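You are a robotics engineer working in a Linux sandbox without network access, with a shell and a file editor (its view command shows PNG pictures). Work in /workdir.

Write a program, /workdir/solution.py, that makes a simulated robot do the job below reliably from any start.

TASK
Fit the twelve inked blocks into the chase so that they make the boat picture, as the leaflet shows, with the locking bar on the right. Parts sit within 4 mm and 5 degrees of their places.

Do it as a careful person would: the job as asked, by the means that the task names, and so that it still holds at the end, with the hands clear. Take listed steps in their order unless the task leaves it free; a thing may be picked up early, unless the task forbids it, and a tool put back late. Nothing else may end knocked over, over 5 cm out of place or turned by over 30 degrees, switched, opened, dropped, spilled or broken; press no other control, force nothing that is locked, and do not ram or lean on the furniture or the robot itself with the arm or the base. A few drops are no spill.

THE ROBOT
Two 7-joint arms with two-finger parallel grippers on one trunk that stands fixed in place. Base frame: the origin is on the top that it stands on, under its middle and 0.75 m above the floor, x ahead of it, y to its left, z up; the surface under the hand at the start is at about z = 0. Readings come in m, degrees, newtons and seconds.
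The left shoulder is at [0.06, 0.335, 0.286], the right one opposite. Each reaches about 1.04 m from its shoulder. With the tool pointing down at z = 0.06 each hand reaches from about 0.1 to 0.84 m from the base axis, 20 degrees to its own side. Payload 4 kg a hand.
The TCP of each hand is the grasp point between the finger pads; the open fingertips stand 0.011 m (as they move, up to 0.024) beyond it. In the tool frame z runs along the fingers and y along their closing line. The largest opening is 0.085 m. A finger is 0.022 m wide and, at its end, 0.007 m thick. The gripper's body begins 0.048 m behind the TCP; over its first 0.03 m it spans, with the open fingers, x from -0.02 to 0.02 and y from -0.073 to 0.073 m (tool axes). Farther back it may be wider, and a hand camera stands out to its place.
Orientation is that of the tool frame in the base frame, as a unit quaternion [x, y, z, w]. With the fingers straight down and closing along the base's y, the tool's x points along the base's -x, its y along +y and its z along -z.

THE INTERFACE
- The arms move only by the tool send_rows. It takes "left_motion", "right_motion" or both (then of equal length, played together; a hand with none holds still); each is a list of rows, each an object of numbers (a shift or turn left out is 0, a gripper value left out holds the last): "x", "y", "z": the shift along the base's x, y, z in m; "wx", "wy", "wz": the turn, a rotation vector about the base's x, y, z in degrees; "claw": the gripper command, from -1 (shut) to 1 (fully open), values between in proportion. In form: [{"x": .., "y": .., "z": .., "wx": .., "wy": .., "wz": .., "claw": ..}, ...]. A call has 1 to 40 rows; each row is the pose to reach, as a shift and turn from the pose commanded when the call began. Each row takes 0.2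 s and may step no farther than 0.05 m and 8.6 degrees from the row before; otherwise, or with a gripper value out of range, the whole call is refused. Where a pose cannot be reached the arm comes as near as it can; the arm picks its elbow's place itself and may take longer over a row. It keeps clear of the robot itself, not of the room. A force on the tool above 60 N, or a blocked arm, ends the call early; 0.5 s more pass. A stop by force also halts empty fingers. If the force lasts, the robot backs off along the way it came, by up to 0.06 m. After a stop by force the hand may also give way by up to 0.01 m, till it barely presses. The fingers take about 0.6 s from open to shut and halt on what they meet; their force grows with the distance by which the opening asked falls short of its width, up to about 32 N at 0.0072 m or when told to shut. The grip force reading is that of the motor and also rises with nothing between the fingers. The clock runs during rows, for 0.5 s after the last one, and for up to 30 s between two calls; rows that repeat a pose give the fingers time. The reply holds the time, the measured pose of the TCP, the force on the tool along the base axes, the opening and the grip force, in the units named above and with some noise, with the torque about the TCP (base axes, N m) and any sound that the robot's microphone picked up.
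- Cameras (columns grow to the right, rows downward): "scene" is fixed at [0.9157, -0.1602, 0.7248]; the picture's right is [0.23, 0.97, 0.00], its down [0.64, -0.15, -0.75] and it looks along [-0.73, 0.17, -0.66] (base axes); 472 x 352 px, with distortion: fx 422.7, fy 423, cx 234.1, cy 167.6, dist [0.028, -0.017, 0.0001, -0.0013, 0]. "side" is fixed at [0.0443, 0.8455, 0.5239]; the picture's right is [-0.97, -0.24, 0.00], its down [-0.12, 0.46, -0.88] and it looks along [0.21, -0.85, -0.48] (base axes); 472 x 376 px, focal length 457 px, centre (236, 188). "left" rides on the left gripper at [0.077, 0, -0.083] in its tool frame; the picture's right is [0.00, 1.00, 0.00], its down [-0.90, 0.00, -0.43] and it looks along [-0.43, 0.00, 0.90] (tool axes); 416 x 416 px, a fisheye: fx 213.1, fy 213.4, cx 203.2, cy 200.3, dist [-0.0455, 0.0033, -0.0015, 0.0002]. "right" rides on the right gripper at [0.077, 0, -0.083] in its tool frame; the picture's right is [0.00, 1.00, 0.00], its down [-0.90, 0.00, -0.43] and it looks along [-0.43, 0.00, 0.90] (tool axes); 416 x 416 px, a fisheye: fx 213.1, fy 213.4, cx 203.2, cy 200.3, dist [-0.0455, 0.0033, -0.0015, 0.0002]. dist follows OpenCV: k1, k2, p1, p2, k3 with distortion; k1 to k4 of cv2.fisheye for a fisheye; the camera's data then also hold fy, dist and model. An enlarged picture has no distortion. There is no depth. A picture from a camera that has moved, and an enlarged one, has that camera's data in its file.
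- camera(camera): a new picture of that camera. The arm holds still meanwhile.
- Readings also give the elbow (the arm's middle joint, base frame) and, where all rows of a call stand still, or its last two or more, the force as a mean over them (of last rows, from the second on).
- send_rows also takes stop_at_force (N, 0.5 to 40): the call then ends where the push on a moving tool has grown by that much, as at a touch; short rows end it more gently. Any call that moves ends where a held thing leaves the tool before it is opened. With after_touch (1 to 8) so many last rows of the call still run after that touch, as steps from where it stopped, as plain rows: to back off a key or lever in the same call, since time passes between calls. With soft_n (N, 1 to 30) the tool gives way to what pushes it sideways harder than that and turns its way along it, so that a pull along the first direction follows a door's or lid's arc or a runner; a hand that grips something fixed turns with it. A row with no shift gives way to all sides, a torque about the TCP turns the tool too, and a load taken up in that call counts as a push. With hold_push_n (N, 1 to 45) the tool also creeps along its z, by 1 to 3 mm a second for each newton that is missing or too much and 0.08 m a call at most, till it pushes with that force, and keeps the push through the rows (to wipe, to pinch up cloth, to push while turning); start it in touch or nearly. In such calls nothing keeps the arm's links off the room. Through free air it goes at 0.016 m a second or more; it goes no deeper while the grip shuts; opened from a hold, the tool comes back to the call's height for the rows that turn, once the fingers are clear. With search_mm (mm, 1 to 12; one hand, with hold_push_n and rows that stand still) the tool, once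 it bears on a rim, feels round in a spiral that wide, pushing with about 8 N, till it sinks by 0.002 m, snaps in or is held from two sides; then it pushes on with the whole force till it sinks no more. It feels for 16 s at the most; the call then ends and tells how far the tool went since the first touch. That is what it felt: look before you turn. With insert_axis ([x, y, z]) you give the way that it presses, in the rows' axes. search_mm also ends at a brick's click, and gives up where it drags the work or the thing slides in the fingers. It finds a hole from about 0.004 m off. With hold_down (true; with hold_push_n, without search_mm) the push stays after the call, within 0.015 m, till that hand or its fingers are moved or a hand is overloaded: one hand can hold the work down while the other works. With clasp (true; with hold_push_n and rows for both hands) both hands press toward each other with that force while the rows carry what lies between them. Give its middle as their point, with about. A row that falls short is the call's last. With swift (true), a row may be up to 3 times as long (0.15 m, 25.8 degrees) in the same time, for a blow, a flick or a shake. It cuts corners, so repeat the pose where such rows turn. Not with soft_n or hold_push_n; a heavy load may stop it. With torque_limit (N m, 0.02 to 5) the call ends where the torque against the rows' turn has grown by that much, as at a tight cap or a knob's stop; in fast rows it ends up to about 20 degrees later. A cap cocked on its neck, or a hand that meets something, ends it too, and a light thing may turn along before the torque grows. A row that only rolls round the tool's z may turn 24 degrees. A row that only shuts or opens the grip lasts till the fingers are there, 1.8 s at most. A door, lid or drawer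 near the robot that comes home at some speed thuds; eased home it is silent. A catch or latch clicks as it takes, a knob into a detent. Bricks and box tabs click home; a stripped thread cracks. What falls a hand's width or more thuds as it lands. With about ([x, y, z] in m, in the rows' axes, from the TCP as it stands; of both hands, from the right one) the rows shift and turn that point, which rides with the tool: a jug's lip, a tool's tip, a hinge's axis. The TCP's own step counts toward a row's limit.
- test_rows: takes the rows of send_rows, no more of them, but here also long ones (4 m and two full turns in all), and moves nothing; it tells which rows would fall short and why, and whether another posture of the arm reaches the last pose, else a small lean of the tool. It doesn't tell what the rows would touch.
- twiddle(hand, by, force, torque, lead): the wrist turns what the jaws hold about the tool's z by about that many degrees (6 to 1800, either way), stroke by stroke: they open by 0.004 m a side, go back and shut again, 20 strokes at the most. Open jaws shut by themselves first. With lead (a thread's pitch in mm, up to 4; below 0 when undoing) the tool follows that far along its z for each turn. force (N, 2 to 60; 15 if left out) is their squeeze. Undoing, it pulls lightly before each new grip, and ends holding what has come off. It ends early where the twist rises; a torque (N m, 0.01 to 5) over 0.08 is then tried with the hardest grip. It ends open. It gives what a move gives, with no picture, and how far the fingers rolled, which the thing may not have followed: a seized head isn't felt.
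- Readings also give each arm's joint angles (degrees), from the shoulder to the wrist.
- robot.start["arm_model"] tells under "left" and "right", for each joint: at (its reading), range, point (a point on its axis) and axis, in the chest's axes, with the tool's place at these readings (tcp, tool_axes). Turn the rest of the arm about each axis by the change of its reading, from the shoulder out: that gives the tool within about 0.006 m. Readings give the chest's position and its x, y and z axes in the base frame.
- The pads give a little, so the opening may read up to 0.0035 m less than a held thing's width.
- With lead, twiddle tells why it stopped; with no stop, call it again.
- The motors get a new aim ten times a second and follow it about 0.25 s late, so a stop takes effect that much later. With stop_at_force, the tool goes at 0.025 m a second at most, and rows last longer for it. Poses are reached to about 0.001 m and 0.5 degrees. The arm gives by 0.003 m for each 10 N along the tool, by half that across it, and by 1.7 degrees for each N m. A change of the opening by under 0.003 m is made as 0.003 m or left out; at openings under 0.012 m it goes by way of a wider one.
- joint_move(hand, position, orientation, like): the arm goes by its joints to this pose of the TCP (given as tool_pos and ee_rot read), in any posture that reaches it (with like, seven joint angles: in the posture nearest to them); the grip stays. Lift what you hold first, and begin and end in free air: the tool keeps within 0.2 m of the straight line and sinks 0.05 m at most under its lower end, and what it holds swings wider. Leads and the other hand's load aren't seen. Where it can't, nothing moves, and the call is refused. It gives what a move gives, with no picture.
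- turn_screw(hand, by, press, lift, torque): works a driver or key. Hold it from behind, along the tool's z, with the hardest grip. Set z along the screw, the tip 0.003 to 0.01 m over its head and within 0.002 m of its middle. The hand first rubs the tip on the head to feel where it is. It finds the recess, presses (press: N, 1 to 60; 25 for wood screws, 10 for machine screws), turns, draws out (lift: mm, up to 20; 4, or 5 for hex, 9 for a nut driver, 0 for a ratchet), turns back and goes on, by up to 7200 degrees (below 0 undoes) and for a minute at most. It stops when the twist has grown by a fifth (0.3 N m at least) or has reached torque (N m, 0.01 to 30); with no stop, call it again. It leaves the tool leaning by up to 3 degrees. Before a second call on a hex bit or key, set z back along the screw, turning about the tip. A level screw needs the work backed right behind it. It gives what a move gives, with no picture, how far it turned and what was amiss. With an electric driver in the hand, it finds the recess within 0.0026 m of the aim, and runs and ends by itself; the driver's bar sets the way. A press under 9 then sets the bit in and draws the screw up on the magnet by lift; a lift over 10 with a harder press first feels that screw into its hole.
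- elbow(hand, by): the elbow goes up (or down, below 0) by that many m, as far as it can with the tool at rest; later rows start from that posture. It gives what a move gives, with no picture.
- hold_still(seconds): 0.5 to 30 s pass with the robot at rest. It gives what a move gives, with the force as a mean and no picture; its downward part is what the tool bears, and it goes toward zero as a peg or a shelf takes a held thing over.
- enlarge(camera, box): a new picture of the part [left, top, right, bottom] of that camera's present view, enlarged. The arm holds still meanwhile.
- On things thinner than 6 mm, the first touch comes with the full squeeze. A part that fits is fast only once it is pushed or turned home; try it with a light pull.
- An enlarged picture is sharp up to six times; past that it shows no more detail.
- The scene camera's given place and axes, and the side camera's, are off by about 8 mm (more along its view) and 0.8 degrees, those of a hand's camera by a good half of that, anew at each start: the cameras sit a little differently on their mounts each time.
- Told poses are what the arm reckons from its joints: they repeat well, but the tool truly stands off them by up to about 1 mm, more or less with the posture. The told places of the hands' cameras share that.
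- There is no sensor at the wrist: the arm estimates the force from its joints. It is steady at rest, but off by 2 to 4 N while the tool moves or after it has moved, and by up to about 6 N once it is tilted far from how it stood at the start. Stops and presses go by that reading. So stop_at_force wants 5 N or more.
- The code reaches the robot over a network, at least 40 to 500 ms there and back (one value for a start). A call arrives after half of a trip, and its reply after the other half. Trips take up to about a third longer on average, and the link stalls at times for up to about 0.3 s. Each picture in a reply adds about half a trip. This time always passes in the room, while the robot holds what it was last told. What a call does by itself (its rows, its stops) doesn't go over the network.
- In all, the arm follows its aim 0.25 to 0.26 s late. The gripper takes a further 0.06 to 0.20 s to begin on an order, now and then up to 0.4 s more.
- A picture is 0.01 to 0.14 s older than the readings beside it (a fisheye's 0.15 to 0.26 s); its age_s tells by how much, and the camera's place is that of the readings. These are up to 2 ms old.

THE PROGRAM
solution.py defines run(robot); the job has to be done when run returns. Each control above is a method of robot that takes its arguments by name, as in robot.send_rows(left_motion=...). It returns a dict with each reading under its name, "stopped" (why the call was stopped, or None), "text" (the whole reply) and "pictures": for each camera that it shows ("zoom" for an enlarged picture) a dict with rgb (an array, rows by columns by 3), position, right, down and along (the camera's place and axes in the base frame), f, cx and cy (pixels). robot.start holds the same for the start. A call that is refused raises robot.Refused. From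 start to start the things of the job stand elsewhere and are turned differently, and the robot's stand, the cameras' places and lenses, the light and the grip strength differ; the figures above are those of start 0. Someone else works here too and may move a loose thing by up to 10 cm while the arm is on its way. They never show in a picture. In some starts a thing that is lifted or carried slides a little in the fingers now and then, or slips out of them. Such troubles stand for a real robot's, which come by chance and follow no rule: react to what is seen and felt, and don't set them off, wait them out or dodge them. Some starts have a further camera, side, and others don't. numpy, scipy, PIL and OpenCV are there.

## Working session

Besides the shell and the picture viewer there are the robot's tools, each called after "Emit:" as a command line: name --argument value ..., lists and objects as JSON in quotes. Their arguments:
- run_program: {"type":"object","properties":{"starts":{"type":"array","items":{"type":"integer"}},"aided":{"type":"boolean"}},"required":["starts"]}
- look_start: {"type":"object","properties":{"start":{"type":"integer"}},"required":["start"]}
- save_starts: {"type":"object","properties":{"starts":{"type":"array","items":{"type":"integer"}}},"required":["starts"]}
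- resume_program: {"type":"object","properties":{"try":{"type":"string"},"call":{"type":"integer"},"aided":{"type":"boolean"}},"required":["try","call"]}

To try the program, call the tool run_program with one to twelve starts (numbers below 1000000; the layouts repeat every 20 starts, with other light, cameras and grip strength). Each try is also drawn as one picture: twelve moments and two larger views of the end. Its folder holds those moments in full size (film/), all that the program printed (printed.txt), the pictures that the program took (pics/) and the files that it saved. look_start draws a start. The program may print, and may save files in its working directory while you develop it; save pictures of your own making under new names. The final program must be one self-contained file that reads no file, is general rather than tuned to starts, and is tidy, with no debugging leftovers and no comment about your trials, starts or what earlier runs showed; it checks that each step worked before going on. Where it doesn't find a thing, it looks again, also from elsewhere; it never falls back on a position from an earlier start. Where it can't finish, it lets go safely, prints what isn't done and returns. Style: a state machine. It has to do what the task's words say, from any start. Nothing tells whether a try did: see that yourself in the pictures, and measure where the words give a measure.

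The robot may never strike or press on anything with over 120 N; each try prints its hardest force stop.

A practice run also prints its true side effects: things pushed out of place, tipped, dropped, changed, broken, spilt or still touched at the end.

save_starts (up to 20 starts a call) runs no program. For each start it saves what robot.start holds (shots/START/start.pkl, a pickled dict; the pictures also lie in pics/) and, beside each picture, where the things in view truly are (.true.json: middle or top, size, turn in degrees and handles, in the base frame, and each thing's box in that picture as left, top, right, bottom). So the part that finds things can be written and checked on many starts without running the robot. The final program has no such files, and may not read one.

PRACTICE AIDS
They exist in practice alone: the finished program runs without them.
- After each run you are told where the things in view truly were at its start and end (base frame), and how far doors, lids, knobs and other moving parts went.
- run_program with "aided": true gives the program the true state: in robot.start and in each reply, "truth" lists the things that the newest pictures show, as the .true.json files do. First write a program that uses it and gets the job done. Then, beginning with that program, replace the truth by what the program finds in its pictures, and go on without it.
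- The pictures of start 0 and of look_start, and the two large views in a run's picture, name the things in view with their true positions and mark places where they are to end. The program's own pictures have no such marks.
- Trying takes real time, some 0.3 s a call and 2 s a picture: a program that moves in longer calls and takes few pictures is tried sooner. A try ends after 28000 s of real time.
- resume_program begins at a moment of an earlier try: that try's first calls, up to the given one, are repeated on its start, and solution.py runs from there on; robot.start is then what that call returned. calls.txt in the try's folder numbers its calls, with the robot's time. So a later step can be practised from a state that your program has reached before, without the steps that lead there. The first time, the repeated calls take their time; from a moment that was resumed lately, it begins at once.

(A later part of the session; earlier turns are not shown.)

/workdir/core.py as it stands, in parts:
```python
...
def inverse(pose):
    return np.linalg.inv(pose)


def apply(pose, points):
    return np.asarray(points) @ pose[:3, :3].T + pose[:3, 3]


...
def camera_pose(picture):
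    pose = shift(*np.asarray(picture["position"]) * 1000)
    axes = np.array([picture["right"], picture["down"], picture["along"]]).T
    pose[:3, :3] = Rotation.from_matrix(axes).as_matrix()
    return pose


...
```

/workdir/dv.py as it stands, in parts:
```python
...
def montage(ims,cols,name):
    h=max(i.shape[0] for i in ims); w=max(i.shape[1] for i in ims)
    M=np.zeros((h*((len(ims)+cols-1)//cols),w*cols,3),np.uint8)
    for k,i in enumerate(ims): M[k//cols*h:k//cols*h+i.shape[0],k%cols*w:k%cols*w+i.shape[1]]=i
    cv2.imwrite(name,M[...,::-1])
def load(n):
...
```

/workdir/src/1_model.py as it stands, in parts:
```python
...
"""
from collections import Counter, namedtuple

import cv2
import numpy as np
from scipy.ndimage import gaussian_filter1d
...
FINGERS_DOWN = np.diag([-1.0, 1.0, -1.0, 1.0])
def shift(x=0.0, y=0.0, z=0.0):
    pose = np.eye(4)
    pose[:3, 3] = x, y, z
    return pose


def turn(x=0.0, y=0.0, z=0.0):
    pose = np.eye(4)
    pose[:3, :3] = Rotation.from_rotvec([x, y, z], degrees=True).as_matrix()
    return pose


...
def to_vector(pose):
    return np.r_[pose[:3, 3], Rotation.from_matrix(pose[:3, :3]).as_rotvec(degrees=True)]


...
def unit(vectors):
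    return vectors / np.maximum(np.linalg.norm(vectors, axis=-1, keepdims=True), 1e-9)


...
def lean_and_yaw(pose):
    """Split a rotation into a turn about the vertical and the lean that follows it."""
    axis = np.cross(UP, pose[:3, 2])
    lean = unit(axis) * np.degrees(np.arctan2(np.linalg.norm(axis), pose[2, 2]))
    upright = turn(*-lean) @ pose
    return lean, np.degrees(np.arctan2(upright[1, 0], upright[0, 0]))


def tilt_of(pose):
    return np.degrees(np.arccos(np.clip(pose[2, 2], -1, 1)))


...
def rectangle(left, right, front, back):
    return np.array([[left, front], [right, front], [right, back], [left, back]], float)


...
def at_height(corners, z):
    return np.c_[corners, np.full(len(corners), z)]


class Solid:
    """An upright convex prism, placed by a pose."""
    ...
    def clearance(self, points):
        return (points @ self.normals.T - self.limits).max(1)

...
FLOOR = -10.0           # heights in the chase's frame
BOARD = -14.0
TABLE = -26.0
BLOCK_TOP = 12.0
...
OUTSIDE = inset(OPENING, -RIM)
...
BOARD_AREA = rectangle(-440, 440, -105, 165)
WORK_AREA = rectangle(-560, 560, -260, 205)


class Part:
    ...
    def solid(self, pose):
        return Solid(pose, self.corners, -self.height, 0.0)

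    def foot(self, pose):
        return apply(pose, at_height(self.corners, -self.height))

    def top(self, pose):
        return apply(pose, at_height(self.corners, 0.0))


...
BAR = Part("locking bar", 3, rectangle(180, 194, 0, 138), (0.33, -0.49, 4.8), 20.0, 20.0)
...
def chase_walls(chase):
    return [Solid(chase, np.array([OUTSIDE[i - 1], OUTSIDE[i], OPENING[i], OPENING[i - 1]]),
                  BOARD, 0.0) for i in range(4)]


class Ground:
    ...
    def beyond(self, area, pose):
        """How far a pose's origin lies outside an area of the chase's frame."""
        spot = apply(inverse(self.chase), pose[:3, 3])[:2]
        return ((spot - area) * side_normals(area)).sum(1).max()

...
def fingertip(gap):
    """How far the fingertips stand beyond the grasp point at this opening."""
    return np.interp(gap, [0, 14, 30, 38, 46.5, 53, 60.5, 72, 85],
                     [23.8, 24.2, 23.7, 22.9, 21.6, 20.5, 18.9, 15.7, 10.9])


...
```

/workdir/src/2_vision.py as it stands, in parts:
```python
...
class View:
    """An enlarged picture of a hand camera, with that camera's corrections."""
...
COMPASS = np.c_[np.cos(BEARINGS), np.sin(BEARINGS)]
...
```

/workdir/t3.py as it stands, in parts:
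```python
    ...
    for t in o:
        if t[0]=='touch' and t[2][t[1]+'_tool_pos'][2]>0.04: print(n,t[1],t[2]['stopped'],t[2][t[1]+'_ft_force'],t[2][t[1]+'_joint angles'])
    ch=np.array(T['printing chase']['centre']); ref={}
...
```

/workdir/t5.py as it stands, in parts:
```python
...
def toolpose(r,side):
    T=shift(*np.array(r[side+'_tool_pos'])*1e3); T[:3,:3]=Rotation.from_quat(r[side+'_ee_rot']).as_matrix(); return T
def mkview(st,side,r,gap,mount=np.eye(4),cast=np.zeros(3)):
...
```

```bash
cd /workdir && python - <<'E'
import pickle,json,numpy as np,cv2
from core import *
from dv import montage,toolpose
ims=[]
for n,cam in[(0,'side'),(0,'scene'),(3,'scene'),(5,'scene'),(7,'scene'),(12,'scene')]:
    st=pickle.load(open(f'shots/{n}/start.pkl','rb')); pic=st['pictures'][cam]
    C=camera_pose(pic)
    for s in('left',):
        T=toolpose(st,s)
        def pr(P):
            q=apply(inverse(C),apply(T,P)); return q[:,:2]/q[:,2:]*pic['f']+[pic['cx'],pic['cy']]
        c=pr(np.array([[30,0,-50.]]))[0]; S=3
        M=np.array([[S,0,208-S*c[0]],[0,S,208-S*c[1]]]); img=cv2.warpAffine(pic['rgb'],M,(416,416),flags=cv2.INTER_CUBIC)
        img=np.uint8(255*(img/255.)**.6)
        for P in [[77,0,-83],[105,0,-65],[105,0,-110],[0,73,-48],[0,-73,-48],[0,42,11],[0,-42,11]]:
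            cv2.circle(img,tuple(np.int32(pr(np.array([P],float))[0]*S+M[:,2]).tolist()),3,(255,0,0),-1)
        ims.append(img)
montage(ims,3,'v/m.png')
for t in json.load(open('shots/0/pics/000_scene.true.json'))['things'] if 0 else []: print(t)
E
ls shots/0/pics; python -c "
import json,glob
d=json.load(open(glob.glob('/workdir/shots/0/pics/*scene*.true.json')[0]))
for t in (d if isinstance(d,list) else d['things']): print(t)" | cut -c1-220
```

```text
000_left.json
000_left.png
000_left.true.json
000_right.json
000_right.png
000_right.true.json
000_scene.json
000_scene.png
000_scene.true.json
000_side.json
000_side.png
000_side.true.json
{'name': 'hull block', 'centre': [0.402, 0.31, 0.023], 'size': [0.101, 0.044, 0.022], 'yaw': 170.0, 'tilt': 0, 'foot_top_z': [0.012, 0.034], 'box': [368, 208, 402, 249]}
{'name': 'sea block', 'centre': [0.318, -0.294, 0.023], 'size': [0.051, 0.044, 0.022], 'yaw': 42.0, 'tilt': 0, 'foot_top_z': [0.012, 0.034], 'box': [84, 238, 114, 270]}
{'name': 'wake block', 'centre': [0.304, 0.413, 0.023], 'size': [0.061, 0.044, 0.022], 'yaw': 89.0, 'tilt': 0, 'foot_top_z': [0.012, 0.034], 'box': [394, 178, 421, 200]}
{'name': 'dawn sky block', 'centre': [0.414, -0.329, 0.023], 'size': [0.05, 0.046, 0.022], 'yaw': -166.0, 'tilt': 0, 'foot_top_z': [0.012, 0.034], 'box': [67, 287, 100, 314]}
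{'name': 'headland block', 'centre': [0.153, -0.174, 0.019], 'size': [0.061, 0.048, 0.022], 'yaw': -35.0, 'tilt': 13, 'foot_top_z': [0.0, 0.039], 'box': [148, 181, 167, 203]}
{'name': 'jib block', 'centre': [0.298, 0.225, 0.023], 'size': [0.045, 0.048, 0.022], 'yaw': -70.0, 'tilt': 0, 'foot_top_z': [0.012, 0.034], 'box': [315, 189, 338, 215]}
{'name': 'locking bar', 'centre': [0.386, 0.081, 0.022], 'size': [0.014, 0.138, 0.02], 'yaw': -176.0, 'tilt': 0, 'foot_top_z': [0.012, 0.032], 'box': [253, 230, 315, 257]}
{'name': 'sail block', 'centre': [0.213, 0.204, 0.023], 'size': [0.051, 0.048, 0.022], 'yaw': -105.0, 'tilt': 0, 'foot_top_z': [0.012, 0.034], 'box': [296, 169, 320, 189]}
{'name': 'hill block', 'centre': [0.406, -0.132, 0.023], 'size': [0.063, 0.048, 0.022], 'yaw': -80.0, 'tilt': 0, 'foot_top_z': [0.012, 0.034], 'box': [167, 258, 205, 290]}
{'name': 'cloud block', 'centre': [0.217, 0.33, 0.023], 'size': [0.037, 0.046, 0.022], 'yaw': -10.0, 'tilt': 0, 'foot_top_z': [0.012, 0.034], 'box': [343, 163, 367, 179]}
{'name': 'topsail block', 'centre': [0.321, -0.178, 0.023], 'size': [0.053, 0.046, 0.022], 'yaw': 168.0, 'tilt': 0, 'foot_top_z': [0.012, 0.034], 'box': [146, 231, 170, 257]}
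{'name': 'sun block', 'centre': [0.405, 0.203, 0.023], 'size': [0.043, 0.046, 0.022], 'yaw': -49.0, 'tilt': 0, 'foot_top_z': [0.012, 0.034], 'box': [326, 227, 355, 253]}
{'name': 'gull block', 'centre': [0.187, -0.344, 0.023], 'size': [0.052, 0.046, 0.022], 'yaw': 11.0, 'tilt': 0, 'foot_top_z': [0.012, 0.034], 'box': [66, 200, 91, 228]}
{'name': 'woodcut leaflet', 'centre': [0.58, 0.077, 0.133], 'size': [0.42, 0.193, 0.265], 'yaw': -93.0, 'tilt': 0, 'foot_top_z': [0.0, 0.265], 'box': [194, 247, 484, 354]}
{'name': 'woodcut board', 'centre': [0.305, 0.02, 0.006], 'size': [0.88, 0.27, 0.012], 'yaw': -90.0, 'tilt': 0, 'foot_top_z': [0.0, 0.012], 'box': [32, 155, 455, 328]}
{'name': 'printing chase', 'centre': [0.275, 0.02, 0.019], 'size': [0.219, 0.163, 0.014], 'yaw': -90.0, 'tilt': 0, 'foot_top_z': [0.012, 0.026], 'box': [189, 179, 300, 251]}
```

View /workdir/v/m.png

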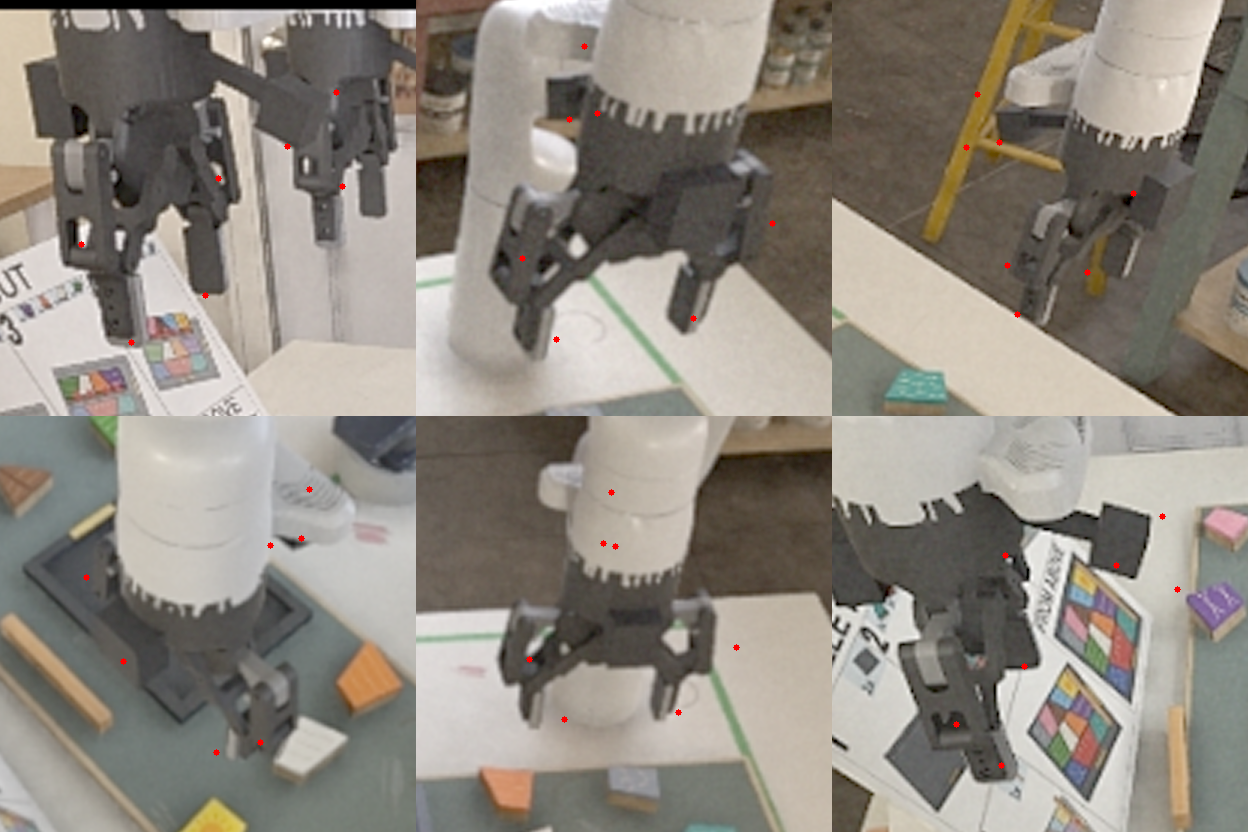

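```bash
cd /workdir && cat > src/3_arm.py <<'E'
# --------------------------------------------------------------------------- arms
# A stance is a pose of the tool as six numbers: the position, the lean from straight down
# (a level rotation vector) and the yaw, which counts whole turns as the wrist does.

WRIST = 310.0           # from the grasp point back to the wrist
NEAREST = 205.0         # the wrist's level distance from the shoulder, at least and at most
FARTHEST = 690.0
OPEN = 85.0


class Trouble(Exception):
    """A step did not come out as planned."""


def pose_of(stance):
    return shift(*stance[:3]) @ turn(*stance[3:5]) @ turn(z=stance[5]) @ FINGERS_DOWN


def raised(stance, by):
    return stance + [0, 0, by, 0, 0, 0]


def wrapped(angle):
    return (angle + 180) % 360 - 180


def subdivided(stances, length, angle):
    """The way through the stances in short steps, without the first stance."""
    steps = []
    for start, end in zip(stances, stances[1:]):
        change = end - start
        count = max(np.linalg.norm(change[:3]) / length, np.linalg.norm(change[3:]) / angle, 1)
        steps += list(np.linspace(start, end, int(np.ceil(count)) + 1)[1:])
    return steps


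class Arm:
    """One arm with its gripper and its camera."""

    def __init__(self, robot, side):
        self.robot, self.side, self.sign = robot, side, 1 if side == "left" else -1
        start = robot.start
        shoulder = np.array(start["arm_model"][side]["point"][0]) @ np.array(start["chest axes"])
        self.shoulder = 1000 * (shoulder + start["chest position"])[:2]
        self.read(start)
        self.aim = self.stance
        self.lens = start["pictures"][side]
        self.camera = inverse(self.tool) @ camera_pose(self.lens)
        self.mount, self.cast, self.chase = np.eye(4), np.zeros(3), None

    def read(self, reply):
        self.tool = shift(*1000 * np.array(reply[self.side + "_tool_pos"]))
        self.tool[:3, :3] = Rotation.from_quat(reply[self.side + "_ee_rot"]).as_matrix()
        self.gap = 1000 * reply[self.side + "_finger_gap"]
        self.stance = self.stance_of(self.tool, -self.sign * reply[self.side + "_joint angles"][6])

    def easiest_yaw(self, point):
        """The yaw at which the wrist's last joint is in the middle of its range."""
        x, y = point[:2] - self.shoulder
        return np.degrees(np.arctan2(y, x)) + 180 * self.sign

    def twist(self, stance):
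        return stance[5] - self.easiest_yaw(stance)

    def stance_of(self, pose, twist=0.0):
        """The stance for a tool pose, with the wrist wound about that far."""
        lean, yaw = lean_and_yaw(pose @ FINGERS_DOWN)
        near = self.easiest_yaw(pose[:3, 3]) + twist
        return np.r_[pose[:3, 3], lean[:2], near + wrapped(yaw - near)]

    def upright(self, point, twist=0.0):
        return np.r_[point, 0, 0, self.easiest_yaw(np.asarray(point)) + twist]

    def outreach(self, stance):
        """The level offset of the wrist from the shoulder."""
        return apply(pose_of(stance), [0, 0, -WRIST])[:2] - self.shoulder

    def rows(self, stances):
        start, rows, last = pose_of(self.aim), [], np.zeros(3)
        for stance in stances:
            vector = to_vector(pose_of(stance) @ inverse(start))[3:]
            vector = min((vector + turns * 360 * unit(vector) for turns in (-1, 0, 1)),
                         key=lambda option: np.linalg.norm(option - last))
            values, last = np.r_[(stance[:3] - self.aim[:3]) / 1000, vector], vector
            rows.append(dict(zip(("x", "y", "z", "wx", "wy", "wz"), values.tolist())))
        return rows

    def can_follow(self, stances):
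        for first in range(0, len(stances), 10 ** 6):
            try:
                reply = self.robot.test_rows(**{self.side + "_motion": self.rows(stances)})
            except self.robot.Refused:
                return False
        return reply["text"].startswith("every row is in reach")

    def send(self, rows, **options):
        try:
            reply = self.robot.send_rows(**{self.side + "_motion": rows}, **options)
        except self.robot.Refused as refusal:
            raise Trouble(f"a move was refused: {refusal}")
        self.read(reply)
        return reply["stopped"]

    def move(self, *stances, pace=45.0, gap=None, touch=None):
        """Go through the stances, pace mm a row. With touch, stop at that force.
        Returns whether the whole way was gone."""
        steps = subdivided([self.aim, *stances], pace, 8.0)
        steps += steps[-1:] * (0 if touch else 2)
        while steps:
            count = 20 if len(steps) > 22 else 22
            chunk, steps = steps[:count], steps[count:]
            claw = {} if gap is None else {"claw": gap * 2 / OPEN - 1}
            stopped = self.send([{**row, **claw} for row in self.rows(chunk)],
                                **({"stop_at_force": touch} if touch else {}))
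            way = np.array([self.aim] + subdivided([self.aim, *chunk], 0.25, 0.25))
            off = np.linalg.norm(way - self.stance, axis=1)
            self.aim = way[off.argmin()] if stopped else chunk[-1]
            if np.linalg.norm(self.aim - self.stance) > 9:
                self.aim = self.stance
                raise Trouble(f"the {self.side} arm did not get where it was sent")
            if stopped and not touch:
                raise Trouble(f"the {self.side} arm was stopped: {stopped}")
            if stopped:
                return False
        return True

    def settle(self, within=1.5):
        """In free air, make up what the tool stands off its aim."""
        if np.linalg.norm(self.aim - self.stance) > within:
            goal, self.aim = self.aim, self.stance
            self.move(goal)

    def set_gap(self, gap):
        self.send([{"claw": min(gap, OPEN) * 2 / OPEN - 1}] * 2)

    def look(self, point, radius):
        """A picture of the level square that reaches that far round the point."""
        lens, camera = self.lens, self.tool @ self.camera @ self.mount
        local = apply(inverse(camera), point + at_height(radius * COMPASS[::10], 0.0))
        flat = np.clip(local[:, :2] / np.maximum(local[:, 2:], 1.0), -1.3, 1.3)
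        middle, half = (flat.min(0) + flat.max(0)) / 2, max(np.ptp(flat, axis=0).max() / 2, 0.1)
        grid = middle + half * np.stack(np.meshgrid(*[np.linspace(-1, 1, 9)] * 2), -1)
        matrix = np.array([[lens["f"], 0, lens["cx"]], [0, lens["fy"], lens["cy"]], [0, 0, 1]])
        pixels = cv2.fisheye.distortPoints(grid, matrix, np.array(lens["dist"], float))
        low = np.floor([pixels[:, 0, 0].max(), pixels[0, :, 1].max()])
        high = np.ceil([pixels[:, -1, 0].min(), pixels[-1, :, 1].min()])
        size = np.array(lens["rgb"].shape[1::-1])
        box = np.r_[np.clip(low, 0, size - 40), np.clip(high, 40, size)]
        picture = self.robot.enlarge(camera=self.side, box=box.astype(int).tolist())
        return View(picture["pictures"]["zoom"], self.tool, self.gap, self.mount, self.cast)


E
cat > src/4_plan.py <<'E'
# --------------------------------------------------------------------------- planning

SHALLOW = 5.0           # how far the fingertips reach below the top of a part to be seated
DEEP = 11.0             # and of one that is only to be moved
HEADROOM = 18.0         # between what is carried and what it passes over
Grip = namedtuple("Grip", "held width roll cost")
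Plan = namedtuple("Plan", "arm grip opening grasp goal seating")


def gripper_points(gap):
    """Points on the outside of the fingers, the gripper and its camera, in the tool frame."""
    tip, half = fingertip(gap), gap / 2
    finger = [(half, tip), (half + 3.5, tip), (half + 7, tip), (half, tip - 8), (half + 8, tip - 8),
              (half + 9, tip - 18), (half + 14, tip - 28)]
    points = [(x, sign * y, z) for x in np.linspace(-11, 11, 5) for y, z in finger for sign in (1, -1)]
    points += [(x, sign * min(half + 34, 74), z) for x in (-20, 0, 20) for sign in (1, -1)
               for z in (tip - 48, tip - 75)]
    points += [(x, y, z) for x, z in ((-70, -62), (-70, -110), (62, -72), (98, -80), (98, -115))
               for y in (-20, 0, 20)]
    return np.array(points)


def grips(part, sides, depth, pitches=(0,), rolls=(0,)):
    """Ways to pinch two opposite sides. held is the part's pose in the tool frame."""
    near, far = (part.corners[[side, (side + 1) % 4]] for side in sides)
    skew = np.degrees(np.arccos(np.clip(-part.normals[sides[0]] @ part.normals[sides[1]], -1, 1)))
    if skew > 28:
        return
    closing = unit(part.normals[sides[1]] - part.normals[sides[0]])
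    across = np.array([closing[1], -closing[0]])
    low = max((face @ across).min() for face in (near, far))
    high = min((face @ across).max() for face in (near, far))
    margin = min(9.0, (high - low) / 2)
    offset = np.clip(0.0, low + margin, high - margin)
    reached = []
    for face in (near, far):
        face = face[np.argsort(face @ across)]
        reached.append(np.interp([offset - 11, offset + 11], face @ across, face @ closing))
    width = reached[1].max() - reached[0].min()
    centre = offset * across + (reached[1].max() + reached[0].min()) / 2 * closing
    yaw = np.degrees(np.arctan2(across[1], across[0]))
    for flip, pitch, roll in product((0, 180), pitches, rolls):
        tool = (shift(*centre, -depth) @ turn(z=yaw + flip) @ turn(y=pitch) @ FINGERS_DOWN
                @ shift(z=-fingertip(width)))
        yield Grip(inverse(tool), width, roll, skew / 8 + (pitch / 20) ** 2 + (roll / 8) ** 2)


def grasp_pose(grip, pose):
    """Where the tool stands to take that grip on a part at this pose."""
    tip = shift(z=fingertip(grip.width))
    return pose @ inverse(grip.held) @ tip @ turn(x=grip.roll) @ inverse(tip)


def strain(arm, stance):
    """How awkward a stance is for the arm; infinite if it is out of reach."""
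    reach, twist = np.linalg.norm(arm.outreach(stance)), abs(arm.twist(stance))
    if not NEAREST - 15 < reach < FARTHEST or twist > 165:
        return np.inf
    beyond_middle = -arm.sign * stance[1] - 60
    return sum((max(excess, 0) / scale) ** 2 for excess, scale in (
        (twist - 110, 20), (NEAREST + 20 - reach, 15), (reach - 600, 50), (beyond_middle, 120)))


class Planner:
    """Chooses grips, free spots and ways for the scene as it was last seen."""

    def __init__(self, ground):
        self.ground, self.chase, self.poses = ground, ground.chase, ground.poses
        self.leaflet = Solid(self.chase @ LEAFLET, rectangle(-900, 900, 0, 500), -50, 330)

    def ceiling(self, but=None):
        """The height above which nothing is in the way."""
        tops = [part.top(pose)[:, 2].max() for part, pose in self.poses.items() if part is not but]
        return max(tops + [self.chase[2, 3] + BLOCK_TOP])

    def room(self, stance, gap, but):
        """The distance from the gripper to the nearest thing except that part."""
        solids = [part.solid(pose) for part, pose in self.poses.items() if part is not but]
        solids += chase_walls(self.chase) + [
            self.leaflet, Solid(self.chase, OUTSIDE, BOARD, FLOOR),
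            Solid(self.chase, BOARD_AREA, TABLE, BOARD), Solid(self.chase, 9 * BOARD_AREA, -99, TABLE)]
        points = apply(pose_of(stance), gripper_points(gap))
        return min(solid.clearance(points).min() for solid in solids)

    def clear_of(self, arm, stance, nearest=NEAREST + 20):
        """The stance, moved as far as needed from the arm's shoulder and from the leaflet."""
        stance, offset = stance.copy(), arm.outreach(stance)
        stance[:2] += unit(offset) * max(nearest - np.linalg.norm(offset), 0)
        points = apply(pose_of(stance), gripper_points(OPEN))
        normal = self.leaflet.normals[0]
        stance[:2] += normal[:2] / (normal[:2] @ normal[:2]) * max(-self.leaflet.clearance(points).min(), 0)
        return stance

    def way(self, arm, start, goal):
        """Stances from start to goal, both of which stand above everything."""
        nearest = [min(np.linalg.norm(arm.outreach(end)), NEAREST + 20) for end in (start, goal)]
        steps = subdivided([start, goal], 90.0, 32.0)
        shares = np.linspace(0, 1, len(steps) + 1)[1:]
        return [self.clear_of(arm, step, np.interp(share, [0, 0.25, 0.75, 1],
                                                   [nearest[0], NEAREST + 20, NEAREST + 20, nearest[1]]))
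                for step, share in zip(steps[:-1], shares)] + [goal]

    def above(self, stance, gap, part=None, held=None, spare=HEADROOM):
        """The stance, raised till the gripper and what it holds stand above everything."""
        points = gripper_points(gap) if held is None else np.r_[gripper_points(gap), part.foot(held)]
        lowest = apply(pose_of(stance), points)[:, 2].min()
        return raised(stance, max(self.ceiling(None if held is None else part) + spare - lowest, 0))

    def viewpoint(self, arm, point, height, twist=0.0):
        """An upright stance whose camera looks down on the point from that height."""
        stance = arm.upright(np.r_[point[:2], point[2] + height + arm.camera[2, 3]], twist)
        stance[:2] -= 0.6 * apply(pose_of(stance), arm.camera[:3, 3])[:2] - 0.6 * stance[:2]
        offset = arm.outreach(stance)
        stance[:2] -= unit(offset) * max(np.linalg.norm(offset) - FARTHEST + 50, 0)
        return self.clear_of(arm, stance)

    def free_spots(self, part):
        """Places on the board with room round them for the part and the fingers."""
        spots = []
        for x, y in product(range(-390, 391, 30), range(-45, 106, 30)):
            pose = self.chase @ shift(x, y, BOARD + part.height)
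            room = min([self.ground.beyond(OUTSIDE, pose)] + [
                np.linalg.norm(place[:2, 3] - pose[:2, 3]) - other.radius
                for other, place in self.poses.items() if other is not part]) - part.radius
            if room > 0 and self.ground.beyond(BOARD_AREA, pose) < -part.radius:
                spots.append((max(25 - room, 0) / 4, pose))
        return spots

    def grasps(self, arms, part, options):
        """Each arm's grasps with room for the fingers, as (cost, plan without a goal)."""
        for arm, grip in product(arms, options):
            grasp = arm.stance_of(grasp_pose(grip, self.poses[part]))
            cost = grip.cost + strain(arm, grasp)
            for play, extra in ((7.0, 0.0), (4.0, 2.0)) if cost < np.inf else ():
                opening = min(grip.width + 2 * play + DEEP * abs(grip.roll) / 30, OPEN)
                if self.room(grasp, opening, part) > 2:
                    yield cost + extra, Plan(arm, grip, opening, grasp, None, False)
                    break

    def seating_plans(self, arms, part):
        """Plans that take the part straight to its place."""
        if tilt_of(self.poses[part]) > 8:
            return []
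        plans = []
        options = list(grips(part, (1, 3) if part is BAR else (0, 2), SHALLOW))
        for cost, plan in self.grasps(arms, part, options):
            goal = plan.arm.stance_of(plan.arm.chase @ part.place @ inverse(plan.grip.held))
            plans.append((cost + strain(plan.arm, goal), plan._replace(goal=goal, seating=True)))
        return plans

    def set_down(self, arm, part, held, start):
        """The best stance to put the held part down at, so that it can be taken again."""
        options = []
        for (cost, spot), yaw in product(self.free_spots(part), (0, 60, -60, 180)):
            goal = arm.stance_of(spot @ turn(z=yaw) @ inverse(held))
            again = np.linalg.norm(spot[:2, 3] - arm.shoulder)
            cost += (strain(arm, goal) + abs(yaw) / 90 + np.linalg.norm(goal[:2] - start[:2]) / 150
                     + (max(NEAREST + 45 - again, 0) / 10) ** 2)
            options.append((cost, goal))
        for cost, goal in sorted(options, key=lambda option: option[0]):
            if cost < np.inf and self.room(goal, OPEN, part) > 2:
                return goal
        return None

    def moving_plans(self, arms, part):
        """Plans that only take the part to a better spot; their goals are chosen later."""
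        options = [grip for sides in ((0, 2), (1, 3)) for grip in grips(
            part, sides, DEEP, (0, 15, -15, 25, -25, 35, -35, 45, -45), (0, 10, -10, 18, -18))
            if grip.width < OPEN - 12]
        return [(cost + 9, plan) for cost, plan in self.grasps(arms, part, options)]


E
python - <<'E'
m=open('/workdir/src/1_model.py').read()
m=m.replace("from collections import Counter, namedtuple\n","from collections import Counter, namedtuple\nfrom enum import Enum, auto\nfrom itertools import product\n")
m=m.replace("WORK_AREA = rectangle(-560, 560, -260, 205)\n","WORK_AREA = rectangle(-560, 560, -260, 205)\nLEAFLET = shift(0, 185, TABLE) @ turn(x=-26)    # it stands behind the board and leans back\n")
open('/workdir/src/1_model.py','w').write(m)
s=open('/workdir/src/3_arm.py').read()
s=s.replace('''        for first in range(0, len(stances), 10 ** 6):
            try:
                reply = self.robot.test_rows(**{self.side + "_motion": self.rows(stances)})
            except self.robot.Refused:
                return False
''','''        try:
            reply = self.robot.test_rows(**{self.side + "_motion": self.rows(stances)})
        except self.robot.Refused:
            return False
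''')
open('/workdir/src/3_arm.py','w').write(s)
E
```

```text
(no output)
```

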